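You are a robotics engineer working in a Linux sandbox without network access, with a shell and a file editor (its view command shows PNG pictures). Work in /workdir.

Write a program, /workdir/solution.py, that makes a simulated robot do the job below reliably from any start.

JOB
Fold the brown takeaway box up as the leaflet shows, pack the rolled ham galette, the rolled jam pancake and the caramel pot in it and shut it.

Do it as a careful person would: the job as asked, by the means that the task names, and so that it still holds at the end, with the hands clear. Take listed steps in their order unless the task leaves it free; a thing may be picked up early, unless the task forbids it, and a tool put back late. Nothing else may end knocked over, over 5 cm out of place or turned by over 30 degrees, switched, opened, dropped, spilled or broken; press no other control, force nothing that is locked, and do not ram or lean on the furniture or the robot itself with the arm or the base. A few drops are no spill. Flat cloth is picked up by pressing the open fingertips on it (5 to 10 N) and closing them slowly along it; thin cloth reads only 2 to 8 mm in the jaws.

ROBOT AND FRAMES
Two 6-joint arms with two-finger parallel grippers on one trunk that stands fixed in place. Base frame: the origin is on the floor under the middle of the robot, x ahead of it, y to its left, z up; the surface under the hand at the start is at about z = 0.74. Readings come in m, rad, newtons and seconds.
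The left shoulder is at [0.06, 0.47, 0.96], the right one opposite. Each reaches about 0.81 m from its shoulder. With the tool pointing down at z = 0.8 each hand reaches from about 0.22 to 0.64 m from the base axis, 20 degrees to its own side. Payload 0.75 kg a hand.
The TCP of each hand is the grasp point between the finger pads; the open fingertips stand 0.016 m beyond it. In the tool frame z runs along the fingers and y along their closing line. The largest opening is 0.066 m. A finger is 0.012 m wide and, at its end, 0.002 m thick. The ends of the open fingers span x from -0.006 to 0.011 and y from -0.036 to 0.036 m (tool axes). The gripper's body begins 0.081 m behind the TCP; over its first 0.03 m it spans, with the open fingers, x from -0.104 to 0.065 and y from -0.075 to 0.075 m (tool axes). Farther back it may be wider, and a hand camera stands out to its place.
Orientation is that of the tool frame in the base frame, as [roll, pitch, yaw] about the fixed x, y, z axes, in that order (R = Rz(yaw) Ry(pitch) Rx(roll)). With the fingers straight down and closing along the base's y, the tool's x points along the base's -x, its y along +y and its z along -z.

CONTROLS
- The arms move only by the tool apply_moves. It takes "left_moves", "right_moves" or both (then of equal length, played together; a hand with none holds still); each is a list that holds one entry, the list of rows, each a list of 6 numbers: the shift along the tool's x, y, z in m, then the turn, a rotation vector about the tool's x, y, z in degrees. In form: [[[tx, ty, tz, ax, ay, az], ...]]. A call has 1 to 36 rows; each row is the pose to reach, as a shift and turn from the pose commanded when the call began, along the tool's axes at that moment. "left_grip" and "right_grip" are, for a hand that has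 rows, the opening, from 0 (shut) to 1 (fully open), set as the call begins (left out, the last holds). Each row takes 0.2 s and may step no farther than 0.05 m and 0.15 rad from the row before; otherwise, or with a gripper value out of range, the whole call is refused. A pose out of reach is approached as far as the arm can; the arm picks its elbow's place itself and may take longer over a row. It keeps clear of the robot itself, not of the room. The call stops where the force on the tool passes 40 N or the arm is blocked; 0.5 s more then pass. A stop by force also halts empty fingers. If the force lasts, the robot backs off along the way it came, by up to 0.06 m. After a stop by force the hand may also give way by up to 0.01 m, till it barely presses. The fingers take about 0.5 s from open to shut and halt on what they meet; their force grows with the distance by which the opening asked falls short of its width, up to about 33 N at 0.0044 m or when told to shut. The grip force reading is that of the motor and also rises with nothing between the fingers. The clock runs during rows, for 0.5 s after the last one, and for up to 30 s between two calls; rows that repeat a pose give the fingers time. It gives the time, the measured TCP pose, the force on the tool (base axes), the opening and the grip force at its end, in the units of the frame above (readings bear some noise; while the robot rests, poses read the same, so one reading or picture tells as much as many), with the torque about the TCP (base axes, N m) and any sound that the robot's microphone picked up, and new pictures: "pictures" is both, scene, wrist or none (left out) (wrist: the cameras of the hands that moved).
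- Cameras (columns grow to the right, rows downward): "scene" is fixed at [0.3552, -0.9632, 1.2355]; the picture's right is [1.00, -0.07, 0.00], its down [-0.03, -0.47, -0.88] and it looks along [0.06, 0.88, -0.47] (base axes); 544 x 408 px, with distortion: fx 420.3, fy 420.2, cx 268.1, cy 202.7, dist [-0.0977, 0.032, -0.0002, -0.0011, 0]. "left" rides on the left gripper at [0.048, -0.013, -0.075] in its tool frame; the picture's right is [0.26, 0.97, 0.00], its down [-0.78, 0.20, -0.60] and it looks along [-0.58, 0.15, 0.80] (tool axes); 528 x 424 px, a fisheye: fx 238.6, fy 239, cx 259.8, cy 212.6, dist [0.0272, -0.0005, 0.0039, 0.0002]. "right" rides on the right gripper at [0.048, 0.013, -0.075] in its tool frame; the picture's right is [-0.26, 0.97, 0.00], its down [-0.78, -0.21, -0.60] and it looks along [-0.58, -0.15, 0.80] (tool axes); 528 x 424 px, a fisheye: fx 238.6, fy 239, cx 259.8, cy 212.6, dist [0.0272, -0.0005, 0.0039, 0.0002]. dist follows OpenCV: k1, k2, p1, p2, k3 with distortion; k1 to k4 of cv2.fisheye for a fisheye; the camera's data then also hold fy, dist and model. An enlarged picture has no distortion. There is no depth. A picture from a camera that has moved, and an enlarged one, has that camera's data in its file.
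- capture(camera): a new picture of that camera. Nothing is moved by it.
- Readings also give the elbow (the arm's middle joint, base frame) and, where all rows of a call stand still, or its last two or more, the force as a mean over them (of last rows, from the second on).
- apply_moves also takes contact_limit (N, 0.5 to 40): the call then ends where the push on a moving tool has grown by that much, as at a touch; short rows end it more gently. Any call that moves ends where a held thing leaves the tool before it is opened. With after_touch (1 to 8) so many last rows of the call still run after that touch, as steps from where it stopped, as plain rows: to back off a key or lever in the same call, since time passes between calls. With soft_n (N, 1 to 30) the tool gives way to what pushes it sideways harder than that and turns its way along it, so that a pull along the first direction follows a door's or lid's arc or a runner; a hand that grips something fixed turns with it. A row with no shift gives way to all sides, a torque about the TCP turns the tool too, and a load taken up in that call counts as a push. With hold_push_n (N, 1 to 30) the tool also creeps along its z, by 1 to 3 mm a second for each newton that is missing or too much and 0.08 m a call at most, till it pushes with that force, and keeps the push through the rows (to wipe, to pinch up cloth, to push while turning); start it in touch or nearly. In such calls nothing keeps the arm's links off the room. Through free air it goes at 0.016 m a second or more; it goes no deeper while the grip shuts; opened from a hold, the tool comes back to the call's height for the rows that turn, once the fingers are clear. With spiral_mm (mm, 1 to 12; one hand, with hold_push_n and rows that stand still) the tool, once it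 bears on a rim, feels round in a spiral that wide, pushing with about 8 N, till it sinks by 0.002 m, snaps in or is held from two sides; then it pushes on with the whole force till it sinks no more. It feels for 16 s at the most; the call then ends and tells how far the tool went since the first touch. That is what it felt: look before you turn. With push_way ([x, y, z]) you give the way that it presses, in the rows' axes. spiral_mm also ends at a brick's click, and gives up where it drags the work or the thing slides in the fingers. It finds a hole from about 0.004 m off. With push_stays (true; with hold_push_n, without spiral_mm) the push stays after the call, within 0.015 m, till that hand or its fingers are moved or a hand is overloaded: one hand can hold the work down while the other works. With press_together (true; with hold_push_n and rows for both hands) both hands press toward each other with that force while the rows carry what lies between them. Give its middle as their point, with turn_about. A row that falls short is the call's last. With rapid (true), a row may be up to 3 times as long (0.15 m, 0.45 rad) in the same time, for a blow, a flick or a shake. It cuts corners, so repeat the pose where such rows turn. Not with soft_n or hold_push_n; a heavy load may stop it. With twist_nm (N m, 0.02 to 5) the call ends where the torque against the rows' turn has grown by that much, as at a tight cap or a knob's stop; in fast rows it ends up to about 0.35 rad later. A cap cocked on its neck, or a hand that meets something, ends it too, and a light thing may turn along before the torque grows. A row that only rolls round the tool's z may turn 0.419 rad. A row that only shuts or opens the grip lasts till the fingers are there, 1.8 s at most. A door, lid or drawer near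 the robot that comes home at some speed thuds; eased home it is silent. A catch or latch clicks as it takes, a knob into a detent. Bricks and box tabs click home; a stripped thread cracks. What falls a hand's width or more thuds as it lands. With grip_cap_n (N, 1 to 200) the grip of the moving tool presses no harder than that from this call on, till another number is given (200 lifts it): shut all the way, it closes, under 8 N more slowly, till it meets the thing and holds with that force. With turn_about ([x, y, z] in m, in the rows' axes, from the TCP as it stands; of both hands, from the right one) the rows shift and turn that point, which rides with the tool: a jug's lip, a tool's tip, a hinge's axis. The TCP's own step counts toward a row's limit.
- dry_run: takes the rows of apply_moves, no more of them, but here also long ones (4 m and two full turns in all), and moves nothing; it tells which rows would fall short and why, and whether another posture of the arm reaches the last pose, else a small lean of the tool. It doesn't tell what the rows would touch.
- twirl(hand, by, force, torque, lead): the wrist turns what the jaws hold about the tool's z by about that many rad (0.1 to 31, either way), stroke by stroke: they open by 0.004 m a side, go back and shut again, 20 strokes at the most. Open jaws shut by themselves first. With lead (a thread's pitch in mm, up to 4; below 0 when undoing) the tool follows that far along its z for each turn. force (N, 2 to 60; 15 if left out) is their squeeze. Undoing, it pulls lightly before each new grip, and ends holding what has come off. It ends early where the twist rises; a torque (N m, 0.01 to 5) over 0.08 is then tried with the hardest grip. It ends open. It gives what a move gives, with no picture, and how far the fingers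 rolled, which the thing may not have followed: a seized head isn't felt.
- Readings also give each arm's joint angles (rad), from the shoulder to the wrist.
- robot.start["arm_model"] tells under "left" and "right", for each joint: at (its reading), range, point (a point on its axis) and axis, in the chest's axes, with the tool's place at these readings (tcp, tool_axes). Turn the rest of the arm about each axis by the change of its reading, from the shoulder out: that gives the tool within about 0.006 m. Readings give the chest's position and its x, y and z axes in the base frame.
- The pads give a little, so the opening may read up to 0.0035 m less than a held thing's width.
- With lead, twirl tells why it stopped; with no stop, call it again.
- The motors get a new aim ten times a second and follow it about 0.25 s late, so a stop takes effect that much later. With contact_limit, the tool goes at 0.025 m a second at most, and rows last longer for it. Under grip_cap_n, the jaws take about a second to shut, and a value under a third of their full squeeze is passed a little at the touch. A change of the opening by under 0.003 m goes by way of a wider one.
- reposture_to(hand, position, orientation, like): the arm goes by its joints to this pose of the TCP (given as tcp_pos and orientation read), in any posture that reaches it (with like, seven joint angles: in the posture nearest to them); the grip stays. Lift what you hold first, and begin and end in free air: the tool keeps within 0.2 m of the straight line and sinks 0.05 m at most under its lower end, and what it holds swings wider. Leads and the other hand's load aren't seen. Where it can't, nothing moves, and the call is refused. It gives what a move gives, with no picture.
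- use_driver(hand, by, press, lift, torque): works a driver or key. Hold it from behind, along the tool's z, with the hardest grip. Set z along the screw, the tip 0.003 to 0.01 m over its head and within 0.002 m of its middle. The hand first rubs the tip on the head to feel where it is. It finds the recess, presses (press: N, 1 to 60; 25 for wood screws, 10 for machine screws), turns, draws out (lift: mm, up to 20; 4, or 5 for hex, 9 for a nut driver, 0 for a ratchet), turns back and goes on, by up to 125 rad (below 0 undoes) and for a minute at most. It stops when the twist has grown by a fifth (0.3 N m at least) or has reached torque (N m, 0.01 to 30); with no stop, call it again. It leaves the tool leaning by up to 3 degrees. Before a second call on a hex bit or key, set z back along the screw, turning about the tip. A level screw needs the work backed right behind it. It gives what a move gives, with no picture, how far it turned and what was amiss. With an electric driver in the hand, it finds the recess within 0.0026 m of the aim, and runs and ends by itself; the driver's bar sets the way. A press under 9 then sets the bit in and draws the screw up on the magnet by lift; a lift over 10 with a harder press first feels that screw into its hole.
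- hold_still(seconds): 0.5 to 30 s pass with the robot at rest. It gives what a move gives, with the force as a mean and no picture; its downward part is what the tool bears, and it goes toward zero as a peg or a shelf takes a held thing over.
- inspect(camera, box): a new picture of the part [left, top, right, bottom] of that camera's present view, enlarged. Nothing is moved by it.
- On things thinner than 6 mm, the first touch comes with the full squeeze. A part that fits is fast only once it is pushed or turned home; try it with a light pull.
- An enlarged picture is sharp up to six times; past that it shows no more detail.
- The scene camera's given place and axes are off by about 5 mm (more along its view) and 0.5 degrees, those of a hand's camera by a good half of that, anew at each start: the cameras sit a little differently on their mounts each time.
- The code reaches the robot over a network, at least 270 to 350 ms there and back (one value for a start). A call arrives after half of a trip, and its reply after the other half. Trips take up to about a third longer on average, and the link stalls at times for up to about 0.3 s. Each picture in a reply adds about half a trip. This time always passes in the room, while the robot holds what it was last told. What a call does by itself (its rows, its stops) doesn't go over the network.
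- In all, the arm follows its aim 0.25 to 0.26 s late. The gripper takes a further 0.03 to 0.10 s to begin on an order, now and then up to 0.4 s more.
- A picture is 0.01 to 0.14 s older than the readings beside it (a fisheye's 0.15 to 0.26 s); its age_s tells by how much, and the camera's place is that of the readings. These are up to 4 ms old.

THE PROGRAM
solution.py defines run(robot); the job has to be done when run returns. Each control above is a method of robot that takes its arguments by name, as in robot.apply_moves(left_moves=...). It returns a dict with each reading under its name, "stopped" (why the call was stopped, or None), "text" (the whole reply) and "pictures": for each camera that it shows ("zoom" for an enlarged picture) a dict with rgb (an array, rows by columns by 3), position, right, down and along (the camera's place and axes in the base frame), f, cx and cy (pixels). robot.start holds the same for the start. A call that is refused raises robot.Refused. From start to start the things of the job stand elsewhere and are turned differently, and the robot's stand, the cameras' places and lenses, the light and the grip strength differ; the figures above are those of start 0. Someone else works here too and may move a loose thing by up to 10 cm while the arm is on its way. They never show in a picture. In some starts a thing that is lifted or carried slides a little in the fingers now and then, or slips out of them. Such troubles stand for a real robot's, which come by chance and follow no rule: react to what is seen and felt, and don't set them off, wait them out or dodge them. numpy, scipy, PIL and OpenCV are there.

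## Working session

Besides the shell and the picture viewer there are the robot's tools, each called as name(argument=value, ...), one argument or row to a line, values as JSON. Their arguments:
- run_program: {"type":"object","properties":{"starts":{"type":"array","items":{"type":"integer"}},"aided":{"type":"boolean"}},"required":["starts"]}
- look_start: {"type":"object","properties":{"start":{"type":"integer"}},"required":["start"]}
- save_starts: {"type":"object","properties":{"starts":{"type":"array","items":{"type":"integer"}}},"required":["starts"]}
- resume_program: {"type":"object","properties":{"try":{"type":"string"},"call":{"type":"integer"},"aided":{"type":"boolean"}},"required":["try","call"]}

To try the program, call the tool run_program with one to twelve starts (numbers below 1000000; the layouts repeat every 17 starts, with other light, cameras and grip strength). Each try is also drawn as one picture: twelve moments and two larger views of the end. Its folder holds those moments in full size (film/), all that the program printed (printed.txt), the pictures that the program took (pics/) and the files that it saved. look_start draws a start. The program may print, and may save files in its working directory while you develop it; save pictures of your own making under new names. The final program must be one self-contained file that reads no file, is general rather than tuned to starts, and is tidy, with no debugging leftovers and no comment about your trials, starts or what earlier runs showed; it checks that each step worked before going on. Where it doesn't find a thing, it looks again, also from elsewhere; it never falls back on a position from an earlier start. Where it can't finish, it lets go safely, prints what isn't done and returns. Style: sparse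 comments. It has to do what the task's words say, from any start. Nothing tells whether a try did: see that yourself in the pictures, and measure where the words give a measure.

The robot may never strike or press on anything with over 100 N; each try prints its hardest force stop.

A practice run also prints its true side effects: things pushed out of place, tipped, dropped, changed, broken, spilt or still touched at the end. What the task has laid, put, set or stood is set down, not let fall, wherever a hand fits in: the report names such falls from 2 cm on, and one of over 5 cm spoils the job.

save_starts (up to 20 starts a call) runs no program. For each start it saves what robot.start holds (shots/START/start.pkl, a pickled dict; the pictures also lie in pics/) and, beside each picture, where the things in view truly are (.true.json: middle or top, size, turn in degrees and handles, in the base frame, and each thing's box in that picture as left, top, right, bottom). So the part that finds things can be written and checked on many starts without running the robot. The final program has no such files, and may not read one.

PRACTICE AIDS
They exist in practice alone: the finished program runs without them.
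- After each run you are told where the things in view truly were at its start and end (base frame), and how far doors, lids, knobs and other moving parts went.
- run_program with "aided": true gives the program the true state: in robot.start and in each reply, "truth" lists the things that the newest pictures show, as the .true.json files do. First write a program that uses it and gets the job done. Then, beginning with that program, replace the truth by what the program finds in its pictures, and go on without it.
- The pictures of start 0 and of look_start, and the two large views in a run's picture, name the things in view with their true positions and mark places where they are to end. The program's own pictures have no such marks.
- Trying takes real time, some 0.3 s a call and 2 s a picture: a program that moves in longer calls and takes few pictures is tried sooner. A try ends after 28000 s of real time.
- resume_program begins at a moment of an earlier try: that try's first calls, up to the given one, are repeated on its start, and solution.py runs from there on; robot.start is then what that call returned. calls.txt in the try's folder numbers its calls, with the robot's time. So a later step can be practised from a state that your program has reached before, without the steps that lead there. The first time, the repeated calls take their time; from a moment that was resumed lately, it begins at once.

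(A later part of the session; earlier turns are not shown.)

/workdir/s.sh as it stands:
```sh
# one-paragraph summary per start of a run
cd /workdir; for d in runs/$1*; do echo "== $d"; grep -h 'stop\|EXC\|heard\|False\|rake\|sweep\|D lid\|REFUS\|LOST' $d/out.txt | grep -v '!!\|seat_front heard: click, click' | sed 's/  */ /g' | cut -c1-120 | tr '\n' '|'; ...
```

run_program(
  starts=[51,54,55,57,59,60,63,65],
  aided=true,
)

```text
start 51: the program ran to its end; ended at 900 s after 404 calls; force stops 0; side effects: none; picture: runs/075_start51/film.png
truly, at the start (base frame, m): brown takeaway box middle [0.346, -0.168, 0.741], turned 171.0 degrees; rolled ham galette middle [0.456, 0.086, 0.752], turned -9.0 degrees; brown takeaway box inside top [0.346, -0.169, 0.743], turned 171.0 degrees; rolled jam pancake middle [0.381, 0.211, 0.752], turned 70.0 degrees; caramel pot middle [0.271, 0.222, 0.749], turned -9.0 degrees; brown takeaway box front wall middle [0.363, -0.058, 0.741], turned to -0.0 degrees (shut 90.0, open 0.0); brown takeaway box wall top middle [0.367, -0.029, 0.741], turned to -0.0 degrees (shut 90.0, open 0.0); brown takeaway box inner wall middle [0.372, 0.0, 0.741], turned to -0.0 degrees (shut 90.0, open 0.0); brown takeaway box right front ear middle [0.244, -0.041, 0.741], turned to -0.0 degrees (shut 90.0, open 0.0); brown takeaway box right side middle [0.227, -0.15, 0.741], turned to 0.0 degrees (shut 90.0, open 0.0); brown takeaway box left front ear middle [0.482, -0.077, 0.741], turned to -0.0 degrees (shut 90.0, open 0.0); brown takeaway box left side middle [0.466, -0.186, 0.741], turned to 0.0 degrees (shut 90.0, open 0.0); brown takeaway box back wall middle [0.33, -0.277, 0.741], turned to -0.0 degrees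 (shut 90.0, open 0.0); brown takeaway box right back ear middle [0.211, -0.258, 0.741], turned to 0.0 degrees (shut 90.0, open 0.0); brown takeaway box left back ear middle [0.449, -0.295, 0.741], turned to 0.0 degrees (shut 90.0, open 0.0); brown takeaway box lid middle [0.314, -0.382, 0.741], turned to 0.0 degrees (shut 90.0, open 0.0)
truly, at the end (base frame, m): brown takeaway box wall top middle [0.37, 0.051, 0.795], turned to 84.3 degrees (shut 90.0, open 0.0); brown takeaway box right lid wing middle [0.282, -0.034, 0.771], turned to 92.8 degrees (shut 90.0, open 0.0); brown takeaway box lid middle [0.371, -0.035, 0.791], turned to 92.3 degrees (shut 90.0, open 0.0); brown takeaway box right side middle [0.276, -0.032, 0.768], turned to 89.5 degrees (shut 90.0, open 0.0); brown takeaway box inner wall middle [0.37, 0.047, 0.769], turned to 96.2 degrees (shut 90.0, open 0.0); brown takeaway box lid flap middle [0.37, 0.044, 0.766], turned to 86.5 degrees (shut 90.0, open 0.0); brown takeaway box front wall middle [0.37, 0.054, 0.768], turned to 89.6 degrees (shut 90.0, open 0.0); brown takeaway box right back ear middle [0.307, -0.112, 0.768], turned to 89.7 degrees (shut 90.0, open 0.0); brown takeaway box back wall middle [0.372, -0.114, 0.768], turned to 90.1 degrees (shut 90.0, open 0.0); brown takeaway box left side middle [0.465, -0.029, 0.768], turned to 89.5 degrees (shut 90.0, open 0.0); box leaflet middle [0.725, -0.267, 0.873], turned -83.0 degrees
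truly, parts that move: brown takeaway box front wall turns from 90 (shut) to 0 (open) degrees: -0 at the start, -0 to 90.7 on the way, 89.6 at the end; brown takeaway box wall top turns from 90 (shut) to 0 (open) degrees: -0 at the start, -0 to 95 on the way, 84.3 at the end; brown takeaway box inner wall turns from 90 (shut) to 0 (open) degrees: -0 at the start, -0 to 109.1 on the way, 96.2 at the end; brown takeaway box right front ear turns from 90 (shut) to 0 (open) degrees: -0 at the start, -0.2 to 165 on the way, 89.6 at the end; brown takeaway box right side turns from 90 (shut) to 0 (open) degrees: 0 at the start, 0 to 134.1 on the way, 89.5 at the end; brown takeaway box left front ear turns from 90 (shut) to 0 (open) degrees: -0 at the start, -1.7 to 137 on the way, 89.6 at the end; brown takeaway box left side turns from 90 (shut) to 0 (open) degrees: 0 at the start, 0 to 135.6 on the way, 89.5 at the end; brown takeaway box back wall turns from 90 (shut) to 0 (open) degrees: -0 at the start, -0.4 to 90.5 on the way, 90.1 at the end

start 54: the program ran to its end; ended at 1161 s after 541 calls; force stops 0; side effects: none; picture: runs/075_start54/film.png
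truly, at the start (base frame, m): brown takeaway box middle [0.35, -0.248, 0.741], turned 138.0 degrees; rolled ham galette middle [0.489, 0.06, 0.752], turned 113.0 degrees; brown takeaway box inside top [0.348, -0.249, 0.743], turned 138.0 degrees; rolled jam pancake middle [0.266, 0.092, 0.752], turned -5.0 degrees; caramel pot middle [0.335, 0.002, 0.749], turned -179.0 degrees; brown takeaway box left side middle [0.439, -0.329, 0.741], turned to -0.0 degrees (shut 90.0, open 0.0); brown takeaway box left back ear middle [0.365, -0.41, 0.741], turned to 0.0 degrees (shut 90.0, open 0.0); brown takeaway box left front ear middle [0.513, -0.247, 0.741], turned to -0.0 degrees (shut 90.0, open 0.0); brown takeaway box right front ear middle [0.334, -0.085, 0.741], turned to -0.0 degrees (shut 90.0, open 0.0); brown takeaway box back wall middle [0.275, -0.33, 0.741], turned to -0.0 degrees (shut 90.0, open 0.0); brown takeaway box front wall middle [0.424, -0.166, 0.741], turned to -0.0 degrees (shut 90.0, open 0.0); brown takeaway box wall top middle [0.444, -0.144, 0.741], turned to -0.0 degrees (shut 90.0, open 0.0); brown takeaway box inner wall middle [0.464, -0.122, 0.741], turned to -0.0 degrees (shut 90.0, open 0.0); brown takeaway box left lid wing middle [0.284, -0.485, 0.741], turned to 0.0 degrees (shut 90.0, open 0.0); brown takeaway box right side middle [0.26, -0.167, 0.741], turned to 0.0 degrees (shut 90.0, open 0.0); brown takeaway box lid middle [0.204, -0.408, 0.741], turned to -0.0 degrees (shut 90.0, open 0.0)
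truly, at the end (base frame, m): brown takeaway box middle [0.38, -0.032, 0.741], turned -178.0 degrees; rolled ham galette middle [0.43, -0.033, 0.755], turned 92.0 degrees; brown takeaway box inside top [0.38, -0.034, 0.743], turned -178.0 degrees; rolled jam pancake middle [0.327, -0.039, 0.755], turned -88.0 degrees; caramel pot middle [0.378, -0.044, 0.752], turned -173.0 degrees; brown takeaway box wall top middle [0.377, 0.049, 0.795], turned to 84.7 degrees (shut 90.0, open 0.0); brown takeaway box front wall middle [0.377, 0.052, 0.768], turned to 89.5 degrees (shut 90.0, open 0.0); brown takeaway box lid flap middle [0.382, -0.12, 0.957], turned to -36.4 degrees (shut 90.0, open 0.0); brown takeaway box lid middle [0.383, -0.13, 0.86], turned to 52.4 degrees (shut 90.0, open 0.0); brown takeaway box right side middle [0.285, -0.035, 0.768], turned to 89.0 degrees (shut 90.0, open 0.0); brown takeaway box left side middle [0.474, -0.029, 0.768], turned to 89.1 degrees (shut 90.0, open 0.0); brown takeaway box right lid wing middle [0.273, -0.133, 0.863], turned to -1.1 degrees (shut 90.0, open 0.0); brown takeaway box left lid wing middle [0.471, -0.107, 0.858], turned to 90.5 degrees (shut 90.0, open 0.0); brown takeaway box right back ear middle [0.317, -0.115, 0.768], turned to 89.8 degrees (shut 90.0, open 0.0); brown takeaway box left back ear middle [0.447, -0.112, 0.768], turned to 88.3 degrees (shut 90.0, open 0.0); brown takeaway box back wall middle [0.383, -0.133, 0.762], turned to 51.2 degrees (shut 90.0, open 0.0)
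truly, parts that move: brown takeaway box left side turns from 90 (shut) to 0 (open) degrees: -0 at the start, -0 to 134.7 on the way, 89.1 at the end; brown takeaway box left back ear turns from 90 (shut) to 0 (open) degrees: 0 at the start, -2.1 to 172 on the way, 88.3 at the end; brown takeaway box left front ear turns from 90 (shut) to 0 (open) degrees: -0 at the start, -1.2 to 134.2 on the way, 89.6 at the end; brown takeaway box right front ear turns from 90 (shut) to 0 (open) degrees: -0 at the start, -0 to 161.2 on the way, 89.6 at the end; brown takeaway box back wall turns from 90 (shut) to 0 (open) degrees: -0 at the start, -0.7 to 90.5 on the way, 51.2 at the end; brown takeaway box front wall turns from 90 (shut) to 0 (open) degrees: -0 at the start, -0 to 90.6 on the way, 89.5 at the end; brown takeaway box wall top turns from 90 (shut) to 0 (open) degrees: -0 at the start, -0 to 96.3 on the way, 84.7 at the end; brown takeaway box inner wall turns from 90 (shut) to 0 (open) degrees: -0 at the start, -0 to 109.1 on the way, 94.5 at the end

start 55: the program ran to its end; ended at 884 s after 399 calls; force stops 0; side effects: none; picture: runs/075_start55/film.png
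truly, at the start (base frame, m): brown takeaway box middle [0.443, -0.17, 0.741], turned -175.0 degrees; rolled ham galette middle [0.573, 0.129, 0.752], turned -94.0 degrees; brown takeaway box inside top [0.443, -0.172, 0.743], turned -175.0 degrees; rolled jam pancake middle [0.423, 0.247, 0.752], turned 57.0 degrees; caramel pot middle [0.321, 0.147, 0.749], turned 75.0 degrees; brown takeaway box right side middle [0.323, -0.181, 0.741], turned to 0.0 degrees (shut 90.0, open 0.0); brown takeaway box right front ear middle [0.313, -0.072, 0.741], turned to -0.0 degrees (shut 90.0, open 0.0); brown takeaway box front wall middle [0.433, -0.06, 0.741], turned to -0.0 degrees (shut 90.0, open 0.0); brown takeaway box wall top middle [0.43, -0.03, 0.741], turned to -0.0 degrees (shut 90.0, open 0.0); brown takeaway box right back ear middle [0.334, -0.291, 0.741], turned to 0.0 degrees (shut 90.0, open 0.0); brown takeaway box inner wall middle [0.427, -0.001, 0.741], turned to -0.0 degrees (shut 90.0, open 0.0); brown takeaway box back wall middle [0.454, -0.28, 0.741], turned to -0.0 degrees (shut 90.0, open 0.0); brown takeaway box left side middle [0.563, -0.159, 0.741], turned to 0.0 degrees (shut 90.0, open 0.0); brown takeaway box left front ear middle [0.553, -0.049, 0.741], turned to -0.0 degrees (shut 90.0, open 0.0); brown takeaway box right lid wing middle [0.354, -0.399, 0.741], turned to 0.0 degrees (shut 90.0, open 0.0); brown takeaway box left back ear middle [0.574, -0.268, 0.741], turned to 0.0 degrees (shut 90.0, open 0.0)
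truly, at the end (base frame, m): brown takeaway box middle [0.371, -0.034, 0.741], turned 180.0 degrees; brown takeaway box wall top middle [0.371, 0.047, 0.795], turned to 90.1 degrees (shut 90.0, open 0.0); brown takeaway box right front ear middle [0.306, 0.047, 0.768], turned to 89.6 degrees (shut 90.0, open 0.0); brown takeaway box right lid wing middle [0.282, -0.036, 0.771], turned to 93.6 degrees (shut 90.0, open 0.0); brown takeaway box lid middle [0.371, -0.039, 0.791], turned to 92.3 degrees (shut 90.0, open 0.0); brown takeaway box right side middle [0.276, -0.033, 0.768], turned to 89.5 degrees (shut 90.0, open 0.0); brown takeaway box inner wall middle [0.371, 0.044, 0.768], turned to 90.3 degrees (shut 90.0, open 0.0); brown takeaway box lid flap middle [0.371, 0.041, 0.766], turned to 86.4 degrees (shut 90.0, open 0.0); brown takeaway box front wall middle [0.371, 0.051, 0.768], turned to 89.5 degrees (shut 90.0, open 0.0); brown takeaway box right back ear middle [0.305, -0.114, 0.768], turned to 89.6 degrees (shut 90.0, open 0.0); brown takeaway box back wall middle [0.37, -0.118, 0.768], turned to 89.9 degrees (shut 90.0, open 0.0); brown takeaway box left side middle [0.465, -0.034, 0.768], turned to 89.5 degrees (shut 90.0, open 0.0)
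truly, parts that move: brown takeaway box right side turns from 90 (shut) to 0 (open) degrees: 0 at the start, 0 to 134.2 on the way, 89.5 at the end; brown takeaway box right front ear turns from 90 (shut) to 0 (open) degrees: -0 at the start, -0.3 to 163.8 on the way, 89.6 at the end; brown takeaway box front wall turns from 90 (shut) to 0 (open) degrees: -0 at the start, -0 to 90.6 on the way, 89.5 at the end; brown takeaway box wall top turns from 90 (shut) to 0 (open) degrees: -0 at the start, -0 to 96.7 on the way, 90.1 at the end; brown takeaway box right back ear turns from 90 (shut) to 0 (open) degrees: 0 at the start, -1.8 to 172 on the way, 89.6 at the end; brown takeaway box inner wall turns from 90 (shut) to 0 (open) degrees: -0 at the start, -0 to 109 on the way, 90.3 at the end; brown takeaway box back wall turns from 90 (shut) to 0 (open) degrees: -0 at the start, -0.7 to 90.5 on the way, 89.9 at the end; brown takeaway box left side turns from 90 (shut) to 0 (open) degrees: 0 at the start, -0.1 to 136.6 on the way, 89.5 at the end

start 57: the program ran to its end; ended at 146 s after 33 calls; force stops 0; side effects: none; picture: runs/075_start57/film.png
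truly, at the start (base frame, m): brown takeaway box middle [0.387, -0.067, 0.741], turned -161.0 degrees; rolled ham galette middle [0.697, 0.179, 0.752], turned -130.0 degrees; brown takeaway box inside top [0.387, -0.069, 0.743], turned -161.0 degrees; rolled jam pancake middle [0.376, 0.236, 0.752], turned -68.0 degrees; caramel pot middle [0.525, 0.143, 0.749], turned 11.0 degrees; brown takeaway box right side middle [0.273, -0.107, 0.741], turned to 0.0 degrees (shut 90.0, open 0.0); brown takeaway box front wall middle [0.35, 0.038, 0.741], turned to -0.0 degrees (shut 90.0, open 0.0); brown takeaway box back wall middle [0.423, -0.172, 0.741], turned to -0.0 degrees (shut 90.0, open 0.0); brown takeaway box right front ear middle [0.237, -0.003, 0.741], turned to -0.0 degrees (shut 90.0, open 0.0); brown takeaway box right back ear middle [0.309, -0.211, 0.741], turned to 0.0 degrees (shut 90.0, open 0.0); brown takeaway box wall top middle [0.34, 0.066, 0.741], turned to -0.0 degrees (shut 90.0, open 0.0); brown takeaway box left side middle [0.501, -0.027, 0.741], turned to 0.0 degrees (shut 90.0, open 0.0); brown takeaway box inner wall middle [0.331, 0.094, 0.741], turned to -0.0 degrees (shut 90.0, open 0.0); brown takeaway box left front ear middle [0.464, 0.077, 0.741], turned to -0.0 degrees (shut 90.0, open 0.0); brown takeaway box left back ear middle [0.537, -0.131, 0.741], turned to 0.0 degrees (shut 90.0, open 0.0); brown takeaway box lid middle [0.458, -0.271, 0.741], turned to 0.0 degrees (shut 90.0, open 0.0)
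truly, at the end (base frame, m): brown takeaway box middle [0.387, -0.067, 0.741], turned -161.0 degrees; rolled ham galette middle [0.697, 0.179, 0.752], turned -130.0 degrees; brown takeaway box inside top [0.387, -0.069, 0.743], turned -161.0 degrees; rolled jam pancake middle [0.376, 0.236, 0.752], turned -68.0 degrees; caramel pot middle [0.525, 0.143, 0.749], turned 11.0 degrees; brown takeaway box lid middle [0.458, -0.271, 0.741], turned to 0.0 degrees (shut 90.0, open 0.0); brown takeaway box back wall middle [0.423, -0.172, 0.741], turned to -0.0 degrees (shut 90.0, open 0.0); brown takeaway box right lid wing middle [0.355, -0.311, 0.741], turned to 0.0 degrees (shut 90.0, open 0.0); brown takeaway box right back ear middle [0.309, -0.211, 0.741], turned to 0.0 degrees (shut 90.0, open 0.0); brown takeaway box lid flap middle [0.491, -0.366, 0.741], turned to 0.0 degrees (shut 90.0, open 0.0); brown takeaway box left lid wing middle [0.563, -0.238, 0.741], turned to 0.0 degrees (shut 90.0, open 0.0); brown takeaway box left back ear middle [0.537, -0.131, 0.741], turned to 0.0 degrees (shut 90.0, open 0.0); brown takeaway box left front ear middle [0.464, 0.077, 0.741], turned to -0.0 degrees (shut 90.0, open 0.0); brown takeaway box right side middle [0.273, -0.107, 0.741], turned to 0.0 degrees (shut 90.0, open 0.0); brown takeaway box inner wall middle [0.331, 0.094, 0.741], turned to -0.0 degrees (shut 90.0, open 0.0); brown takeaway box wall top middle [0.34, 0.066, 0.741], turned to -0.0 degrees (shut 90.0, open 0.0)
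truly, parts that move: brown takeaway box right side turns from 90 (shut) to 0 (open) degrees: 0 at the start, 0 to 0 on the way, 0 at the end; brown takeaway box front wall turns from 90 (shut) to 0 (open) degrees: -0 at the start, -0 to -0 on the way, -0 at the end; brown takeaway box back wall turns from 90 (shut) to 0 (open) degrees: -0 at the start, -0 to -0 on the way, -0 at the end; brown takeaway box right front ear turns from 90 (shut) to 0 (open) degrees: -0 at the start, -0 to -0 on the way, -0 at the end; brown takeaway box right back ear turns from 90 (shut) to 0 (open) degrees: 0 at the start, 0 to 0 on the way, 0 at the end; brown takeaway box wall top turns from 90 (shut) to 0 (open) degrees: -0 at the start, -0 to -0 on the way, -0 at the end; brown takeaway box left side turns from 90 (shut) to 0 (open) degrees: 0 at the start, 0 to 0 on the way, 0 at the end; brown takeaway box inner wall turns from 90 (shut) to 0 (open) degrees: -0 at the start, -0 to -0 on the way, -0 at the end

start 59: the program ran to its end; ended at 948 s after 413 calls; force stops 0; side effects: none; picture: runs/075_start59/film.png
truly, at the start (base frame, m): brown takeaway box middle [0.369, -0.197, 0.741], turned -162.0 degrees; rolled ham galette middle [0.509, 0.205, 0.752], turned 160.0 degrees; brown takeaway box inside top [0.37, -0.199, 0.743], turned -162.0 degrees; rolled jam pancake middle [0.381, 0.094, 0.752], turned 74.0 degrees; caramel pot middle [0.289, 0.093, 0.749], turned -62.0 degrees; brown takeaway box front wall middle [0.335, -0.092, 0.741], turned to -0.0 degrees (shut 90.0, open 0.0); brown takeaway box left side middle [0.484, -0.16, 0.741], turned to 0.0 degrees (shut 90.0, open 0.0); brown takeaway box back wall middle [0.404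, -0.303, 0.741], turned to -0.0 degrees (shut 90.0, open 0.0); brown takeaway box right side middle [0.255, -0.235, 0.741], turned to 0.0 degrees (shut 90.0, open 0.0); brown takeaway box wall top middle [0.326, -0.064, 0.741], turned to -0.0 degrees (shut 90.0, open 0.0); brown takeaway box left front ear middle [0.45, -0.055, 0.741], turned to -0.0 degrees (shut 90.0, open 0.0); brown takeaway box inner wall middle [0.317, -0.036, 0.741], turned to -0.0 degrees (shut 90.0, open 0.0); brown takeaway box right front ear middle [0.221, -0.13, 0.741], turned to -0.0 degrees (shut 90.0, open 0.0); brown takeaway box left back ear middle [0.518, -0.265, 0.741], turned to 0.0 degrees (shut 90.0, open 0.0); brown takeaway box right back ear middle [0.289, -0.339, 0.741], turned to 0.0 degrees (shut 90.0, open 0.0); brown takeaway box lid middle [0.436, -0.403, 0.741], turned to 0.0 degrees (shut 90.0, open 0.0)
truly, at the end (base frame, m): brown takeaway box middle [0.381, -0.033, 0.741], turned 180.0 degrees; brown takeaway box wall top middle [0.381, 0.048, 0.795], turned to 88.0 degrees (shut 90.0, open 0.0); brown takeaway box right front ear middle [0.316, 0.048, 0.768], turned to 89.6 degrees (shut 90.0, open 0.0); brown takeaway box lid middle [0.381, -0.038, 0.791], turned to 92.4 degrees (shut 90.0, open 0.0); brown takeaway box right lid wing middle [0.292, -0.036, 0.771], turned to 93.3 degrees (shut 90.0, open 0.0); brown takeaway box right side middle [0.286, -0.033, 0.768], turned to 89.5 degrees (shut 90.0, open 0.0); brown takeaway box inner wall middle [0.381, 0.044, 0.769], turned to 91.7 degrees (shut 90.0, open 0.0); brown takeaway box lid flap middle [0.381, 0.041, 0.766], turned to 87.1 degrees (shut 90.0, open 0.0); brown takeaway box front wall middle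 [0.381, 0.051, 0.768], turned to 89.5 degrees (shut 90.0, open 0.0); brown takeaway box right back ear middle [0.316, -0.114, 0.768], turned to 89.6 degrees (shut 90.0, open 0.0); brown takeaway box back wall middle [0.381, -0.117, 0.768], turned to 89.9 degrees (shut 90.0, open 0.0); brown takeaway box left side middle [0.475, -0.033, 0.768], turned to 89.5 degrees (shut 90.0, open 0.0); box leaflet middle [0.741, -0.309, 0.873], turned -87.0 degrees
truly, parts that move: brown takeaway box front wall turns from 90 (shut) to 0 (open) degrees: -0 at the start, -0 to 90.6 on the way, 89.5 at the end; brown takeaway box left side turns from 90 (shut) to 0 (open) degrees: 0 at the start, 0 to 136.1 on the way, 89.5 at the end; brown takeaway box back wall turns from 90 (shut) to 0 (open) degrees: -0 at the start, -0.3 to 90.5 on the way, 89.9 at the end; brown takeaway box right side turns from 90 (shut) to 0 (open) degrees: 0 at the start, 0 to 134.5 on the way, 89.5 at the end; brown takeaway box wall top turns from 90 (shut) to 0 (open) degrees: -0 at the start, -0 to 96.5 on the way, 88 at the end; brown takeaway box left front ear turns from 90 (shut) to 0 (open) degrees: -0 at the start, -2.6 to 132.2 on the way, 89.6 at the end; brown takeaway box inner wall turns from 90 (shut) to 0 (open) degrees: -0 at the start, -0 to 109.4 on the way, 91.7 at the end; brown takeaway box right front ear turns from 90 (shut) to 0 (open) degrees: -0 at the start, -0.8 to 163.5 on the way, 89.6 at the end

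start 60: the program ran to its end; ended at 934 s after 419 calls; force stops 0; side effects: none; picture: runs/075_start60/film.png
truly, at the start (base frame, m): brown takeaway box middle [0.339, -0.051, 0.741], turned 178.0 degrees; rolled ham galette middle [0.557, 0.062, 0.752], turned 164.0 degrees; brown takeaway box inside top [0.339, -0.052, 0.743], turned 178.0 degrees; rolled jam pancake middle [0.38, 0.192, 0.752], turned -14.0 degrees; caramel pot middle [0.304, 0.337, 0.749], turned 57.0 degrees; brown takeaway box front wall middle [0.343, 0.06, 0.741], turned to -0.0 degrees (shut 90.0, open 0.0); brown takeaway box left side middle [0.46, -0.055, 0.741], turned to 0.0 degrees (shut 90.0, open 0.0); brown takeaway box wall top middle [0.344, 0.09, 0.741], turned to -0.0 degrees (shut 90.0, open 0.0); brown takeaway box back wall middle [0.335, -0.161, 0.741], turned to -0.0 degrees (shut 90.0, open 0.0); brown takeaway box right side middle [0.218, -0.047, 0.741], turned to 0.0 degrees (shut 90.0, open 0.0); brown takeaway box left front ear middle [0.463, 0.055, 0.741], turned to -0.0 degrees (shut 90.0, open 0.0); brown takeaway box inner wall middle [0.344, 0.119, 0.741], turned to -0.0 degrees (shut 90.0, open 0.0); brown takeaway box right front ear middle [0.222, 0.063, 0.741], turned to -0.0 degrees (shut 90.0, open 0.0); brown takeaway box left back ear middle [0.456, -0.165, 0.741], turned to 0.0 degrees (shut 90.0, open 0.0); brown takeaway box right back ear middle [0.215, -0.157, 0.741], turned to 0.0 degrees (shut 90.0, open 0.0); brown takeaway box lid middle [0.332, -0.267, 0.741], turned to 0.0 degrees (shut 90.0, open 0.0)
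truly, at the end (base frame, m): brown takeaway box middle [0.368, -0.034, 0.741], turned 180.0 degrees; brown takeaway box wall top middle [0.369, 0.047, 0.794], turned to 91.5 degrees (shut 90.0, open 0.0); brown takeaway box right front ear middle [0.304, 0.047, 0.768], turned to 89.6 degrees (shut 90.0, open 0.0); brown takeaway box right lid wing middle [0.28, -0.038, 0.771], turned to 93.3 degrees (shut 90.0, open 0.0); brown takeaway box lid middle [0.368, -0.041, 0.792], turned to 93.8 degrees (shut 90.0, open 0.0); brown takeaway box right side middle [0.274, -0.034, 0.768], turned to 89.6 degrees (shut 90.0, open 0.0); brown takeaway box lid flap middle [0.369, 0.039, 0.767], turned to 85.0 degrees (shut 90.0, open 0.0); brown takeaway box inner wall middle [0.369, 0.043, 0.768], turned to 88.6 degrees (shut 90.0, open 0.0); brown takeaway box front wall middle [0.369, 0.05, 0.768], turned to 89.5 degrees (shut 90.0, open 0.0); brown takeaway box right back ear middle [0.303, -0.115, 0.768], turned to 89.5 degrees (shut 90.0, open 0.0); brown takeaway box back wall middle [0.368, -0.119, 0.768], turned to 88.3 degrees (shut 90.0, open 0.0); brown takeaway box left side middle [0.463, -0.035, 0.768], turned to 89.6 degrees (shut 90.0, open 0.0); box leaflet middle [0.62, -0.224, 0.873], turned -91.0 degrees
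truly, parts that move: brown takeaway box front wall turns from 90 (shut) to 0 (open) degrees: -0 at the start, -0 to 90.6 on the way, 89.5 at the end; brown takeaway box left side turns from 90 (shut) to 0 (open) degrees: 0 at the start, 0 to 136.5 on the way, 89.6 at the end; brown takeaway box wall top turns from 90 (shut) to 0 (open) degrees: -0 at the start, -0 to 96.9 on the way, 91.5 at the end; brown takeaway box back wall turns from 90 (shut) to 0 (open) degrees: -0 at the start, -0.5 to 90.5 on the way, 88.3 at the end; brown takeaway box right side turns from 90 (shut) to 0 (open) degrees: 0 at the start, 0 to 133.5 on the way, 89.6 at the end; brown takeaway box left front ear turns from 90 (shut) to 0 (open) degrees: -0 at the start, -3.3 to 134 on the way, 89.6 at the end; brown takeaway box inner wall turns from 90 (shut) to 0 (open) degrees: -0 at the start, -0 to 109.4 on the way, 88.6 at the end; brown takeaway box right front ear turns from 90 (shut) to 0 (open) degrees: -0 at the start, -0.1 to 164.5 on the way, 89.6 at the end

start 63: the program ran to its end; ended at 922 s after 432 calls; force stops 0; side effects: none; picture: runs/075_start63/film.png
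truly, at the start (base frame, m): brown takeaway box middle [0.4, -0.122, 0.741], turned 179.0 degrees; rolled ham galette middle [0.539, 0.118, 0.752], turned 26.0 degrees; brown takeaway box inside top [0.4, -0.124, 0.743], turned 179.0 degrees; rolled jam pancake middle [0.425, 0.163, 0.752], turned -98.0 degrees; caramel pot middle [0.336, 0.225, 0.749], turned 149.0 degrees; brown takeaway box right side middle [0.279, -0.12, 0.741], turned to 0.0 degrees (shut 90.0, open 0.0); brown takeaway box right front ear middle [0.281, -0.01, 0.741], turned to -0.0 degrees (shut 90.0, open 0.0); brown takeaway box front wall middle [0.401, -0.011, 0.741], turned to -0.0 degrees (shut 90.0, open 0.0); brown takeaway box right back ear middle [0.278, -0.23, 0.741], turned to 0.0 degrees (shut 90.0, open 0.0); brown takeaway box wall top middle [0.402, 0.019, 0.741], turned to -0.0 degrees (shut 90.0, open 0.0); brown takeaway box back wall middle [0.398, -0.233, 0.741], turned to -0.0 degrees (shut 90.0, open 0.0); brown takeaway box inner wall middle [0.402, 0.048, 0.741], turned to -0.0 degrees (shut 90.0, open 0.0); brown takeaway box left side middle [0.52, -0.124, 0.741], turned to 0.0 degrees (shut 90.0, open 0.0); brown takeaway box left front ear middle [0.522, -0.014, 0.741], turned to -0.0 degrees (shut 90.0, open 0.0); brown takeaway box left back ear middle [0.519, -0.234, 0.741], turned to 0.0 degrees (shut 90.0, open 0.0); brown takeaway box right lid wing middle [0.286, -0.34, 0.741], turned to 0.0 degrees (shut 90.0, open 0.0)
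truly, at the end (base frame, m): brown takeaway box wall top middle [0.371, 0.046, 0.795], turned to 83.0 degrees (shut 90.0, open 0.0); brown takeaway box right front ear middle [0.306, 0.046, 0.768], turned to 89.6 degrees (shut 90.0, open 0.0); brown takeaway box right lid wing middle [0.283, -0.038, 0.771], turned to 93.5 degrees (shut 90.0, open 0.0); brown takeaway box lid middle [0.371, -0.04, 0.792], turned to 91.8 degrees (shut 90.0, open 0.0); brown takeaway box right side middle [0.277, -0.035, 0.768], turned to 89.4 degrees (shut 90.0, open 0.0); brown takeaway box inner wall middle [0.371, 0.043, 0.769], turned to 97.4 degrees (shut 90.0, open 0.0); brown takeaway box lid flap middle [0.371, 0.039, 0.767], turned to 87.0 degrees (shut 90.0, open 0.0); brown takeaway box front wall middle [0.371, 0.049, 0.768], turned to 89.6 degrees (shut 90.0, open 0.0); brown takeaway box right back ear middle [0.307, -0.116, 0.768], turned to 89.7 degrees (shut 90.0, open 0.0); brown takeaway box back wall middle [0.372, -0.119, 0.768], turned to 90.1 degrees (shut 90.0, open 0.0); brown takeaway box left side middle [0.465, -0.034, 0.768], turned to 89.4 degrees (shut 90.0, open 0.0); box leaflet middle [0.729, -0.252, 0.873], turned -98.0 degrees
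truly, parts that move: brown takeaway box right side turns from 90 (shut) to 0 (open) degrees: 0 at the start, 0 to 129.1 on the way, 89.4 at the end; brown takeaway box right front ear turns from 90 (shut) to 0 (open) degrees: -0 at the start, -0 to 164.3 on the way, 89.6 at the end; brown takeaway box front wall turns from 90 (shut) to 0 (open) degrees: -0 at the start, -0 to 90.6 on the way, 89.6 at the end; brown takeaway box right back ear turns from 90 (shut) to 0 (open) degrees: 0 at the start, -1.2 to 172 on the way, 89.7 at the end; brown takeaway box wall top turns from 90 (shut) to 0 (open) degrees: -0 at the start, -0 to 97.1 on the way, 83 at the end; brown takeaway box back wall turns from 90 (shut) to 0 (open) degrees: -0 at the start, -1 to 90.5 on the way, 90.1 at the end; brown takeaway box inner wall turns from 90 (shut) to 0 (open) degrees: -0 at the start, -0 to 109.7 on the way, 97.4 at the end; brown takeaway box left side turns from 90 (shut) to 0 (open) degrees: 0 at the start, 0 to 135.6 on the way, 89.4 at the end

start 65: the program ran to its end; ended at 913 s after 414 calls; force stops 1, the hardest at 40 N; side effects: none; picture: runs/075_start65/film.png
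truly, at the start (base frame, m): brown takeaway box middle [0.296, -0.055, 0.741], turned 151.0 degrees; rolled ham galette middle [0.538, 0.074, 0.752], turned 13.0 degrees; brown takeaway box inside top [0.295, -0.056, 0.743], turned 151.0 degrees; rolled jam pancake middle [0.407, 0.245, 0.752], turned 66.0 degrees; caramel pot middle [0.242, 0.202, 0.749], turned 41.0 degrees; brown takeaway box left side middle [0.402, -0.112, 0.741], turned to -0.0 degrees (shut 90.0, open 0.0); brown takeaway box back wall middle [0.243, -0.152, 0.741], turned to -0.0 degrees (shut 90.0, open 0.0); brown takeaway box front wall middle [0.349, 0.043, 0.741], turned to -0.0 degrees (shut 90.0, open 0.0); brown takeaway box left back ear middle [0.349, -0.209, 0.741], turned to 0.0 degrees (shut 90.0, open 0.0); brown takeaway box left front ear middle [0.455, -0.015, 0.741], turned to -0.0 degrees (shut 90.0, open 0.0); brown takeaway box wall top middle [0.363, 0.069, 0.741], turned to -0.0 degrees (shut 90.0, open 0.0); brown takeaway box right side middle [0.19, 0.003, 0.741], turned to 0.0 degrees (shut 90.0, open 0.0); brown takeaway box inner wall middle [0.378, 0.095, 0.741], turned to -0.0 degrees (shut 90.0, open 0.0); brown takeaway box right back ear middle [0.138, -0.094, 0.741], turned to 0.0 degrees (shut 90.0, open 0.0); brown takeaway box right front ear middle [0.243, 0.1, 0.741], turned to -0.0 degrees (shut 90.0, open 0.0); brown takeaway box lid middle [0.193, -0.244, 0.741], turned to 0.0 degrees (shut 90.0, open 0.0)
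truly, at the end (base frame, m): brown takeaway box wall top middle [0.374, 0.051, 0.795], turned to 87.8 degrees (shut 90.0, open 0.0); brown takeaway box right lid wing middle [0.288, -0.036, 0.771], turned to 92.5 degrees (shut 90.0, open 0.0); brown takeaway box lid middle [0.376, -0.036, 0.791], turned to 92.8 degrees (shut 90.0, open 0.0); brown takeaway box right side middle [0.282, -0.033, 0.768], turned to 89.5 degrees (shut 90.0, open 0.0); brown takeaway box inner wall middle [0.374, 0.047, 0.769], turned to 91.4 degrees (shut 90.0, open 0.0); brown takeaway box lid flap middle [0.374, 0.043, 0.766], turned to 87.3 degrees (shut 90.0, open 0.0); brown takeaway box front wall middle [0.373, 0.054, 0.768], turned to 89.5 degrees (shut 90.0, open 0.0); brown takeaway box right back ear middle [0.314, -0.113, 0.768], turned to 89.6 degrees (shut 90.0, open 0.0); brown takeaway box back wall middle [0.379, -0.115, 0.768], turned to 89.6 degrees (shut 90.0, open 0.0); brown takeaway box left side middle [0.47, -0.027, 0.768], turned to 89.5 degrees (shut 90.0, open 0.0); box leaflet middle [0.673, -0.232, 0.873], turned -96.0 degrees
truly, parts that move: brown takeaway box left side turns from 90 (shut) to 0 (open) degrees: -0 at the start, -0 to 137 on the way, 89.5 at the end; brown takeaway box back wall turns from 90 (shut) to 0 (open) degrees: -0 at the start, -0.4 to 90.5 on the way, 89.6 at the end; brown takeaway box front wall turns from 90 (shut) to 0 (open) degrees: -0 at the start, -0 to 90.6 on the way, 89.5 at the end; brown takeaway box left back ear turns from 90 (shut) to 0 (open) degrees: 0 at the start, -3.9 to 172 on the way, 89.6 at the end; brown takeaway box left front ear turns from 90 (shut) to 0 (open) degrees: -0 at the start, -3.9 to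 134.1 on the way, 89.6 at the end; brown takeaway box wall top turns from 90 (shut) to 0 (open) degrees: -0 at the start, -0 to 96.6 on the way, 87.8 at the end; brown takeaway box right side turns from 90 (shut) to 0 (open) degrees: 0 at the start, 0 to 133.4 on the way, 89.5 at the end; brown takeaway box inner wall turns from 90 (shut) to 0 (open) degrees: -0 at the start, -0 to 109.6 on the way, 91.4 at the end
```

```bash
cd /workdir; sh s.sh 075
```

```text
== runs/075_start51
F370 pancake true [313 -35 755 91 0] uv [-51. -6.] err 4 3 13 False|D lid 90.35775919824157 90.38174897744656 2|
Sp24 Sp70 Sp89 Sp70 Sn23 Sn68 Sn89 EFp63 Sp65 EFn86 F41 Sp61 F90 T71 I109 EFn90 EFp90 Sp88 T83 I96 EBp90 EBn88 Wp94 Wn93 K53 B32 B90 L92 K86 
== runs/075_start54
L294 B88 Wp93 @356 -28 -2 e 7 0 1.8 LOST {'Wp': (1, 93)}|L305 B37 @356 -28 -2 e 7 0 1.6 LOST {'Wp': (1, 93), 'B': (27, 37)}|L345 @367 -27 0 e -0 -2 -0.1 LOST |D stop the box is not seen|F386 pancake true [271 200 752 0 0] uv [-93. 226.] err 0 0 0 False|EXC 541 Failed('the card does not stay as folded') ['seq:if on: b.attempt(f); b.point(name)', 'attempt:return stage()', |
Sp24 Sp68 Sp89 Sp69 Sn24 Sn67 Sn89 Sp64 EFp63 EFn83 Sp60 F40 Sp88 EFp90 EFn90 F90 T72 I108 T94 I85 EBp90 EBn90 I88 B88 Wp93 B37 B40 T90 I91 B78 L46 K-31 B81 T87 L51 K-34 B50 B82 Wp90 B50 I95 B81 
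== runs/075_start55
F315 galette true [513 113 752 -98 0] uv [148. 146.] err 0 1 0 False|D lid 91.17220333798286 90.40537428111874 2|
Sp24 Sp70 Sp89 Sp70 Sn23 Sn68 Sn90 Sp65 EFp65 EFn85 F41 Sp62 EFn90 F90 T72 I108 Sp88 EFp90 T95 I85 EBp90 EBn90 Wp94 Wn94 I88 K54 T92 B32 B90 L92 K86 
== runs/075_start57
EXC 33 Failed('not all of the food was found') ['seq:if on: b.attempt(f); b.point(name)', 'attempt:return stage()', 'set|

== runs/075_start59
F336 galette true [417 -29 755 88 0] uv [49. 1.] err 0 -3 -58 False|D rake galette|F341 galette true [419 -28 755 91 0] uv [51. 2.] err 3 -3 -1 False|F344 pancake true [447 85 752 2 0] uv [ 81. 115.] err 1 0 -2 False|D lid 90.6631580412127 89.98030086999321 2|
Sp24 Sp70 Sp90 Sp70 Sn24 Sn69 Sn89 Sp66 EFp65 EFn84 F40 Sp62 F90 Sp88 T71 EFp90 I109 EFn90 T94 I85 EBp91 EBn90 B29 I88 L7 B34 Wp94 Wn94 K53 B25 T90 B90 I92 L92 K87 
== runs/075_start60
F385 pancake true [314 -37 755 -90 0] uv [-50. -6.] err 1 -2 0 False|D lid 88.66290461538996 90.04078425376233 2|
Sp24 Sp70 Sp89 Sp70 Sn24 Sn68 Sn89 Sp66 EFp64 EFn85 F42 Sp62 F90 Sp88 T72 EFp90 I108 EFn90 T95 I84 EBp90 EBn89 L10 Wp94 Wn94 K52 B25 I87 T92 B88 L94 K85 
== runs/075_start63
D stop a pose was out of reach|D stop a pose was out of reach|D lid 89.26990187481972 89.58383493688675 2|
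Sp23 Sp70 Sp90 Sp70 Sn23 Sn66 Sn88 Sp65 EFp64 EFn85 F41 Sp61 EFn90 F90 T71 I109 Sp88 EFp90 T76 I103 T80 I99 EBp90 EBn90 B87 Wp94 Wn94 K53 B31 T83 B90 L92 K87 
== runs/075_start65
F39 pot true [326 199 749 40 0] uv [-101. 239.] err -1 0 0 False| >> 112 close_on_ear stopped in row 2 (right hand): the force on the tool passed its limit at 40 N (the readings are fro|D lid 89.1726756859767 90.12451560410538 2|
Sp24 Sp71 Sp90 Sp71 Sn24 Sn68 Sn88 Sp66 EFp66 EFn85 Sp62 F41 Sp89 F90 EFp90 T75 I105 EFn90 T94 I85 EBp90 EBn90 L9 Wp93 I88 Wn93 K52 T91 B25 B90 T88 I91 L93 K87 
```

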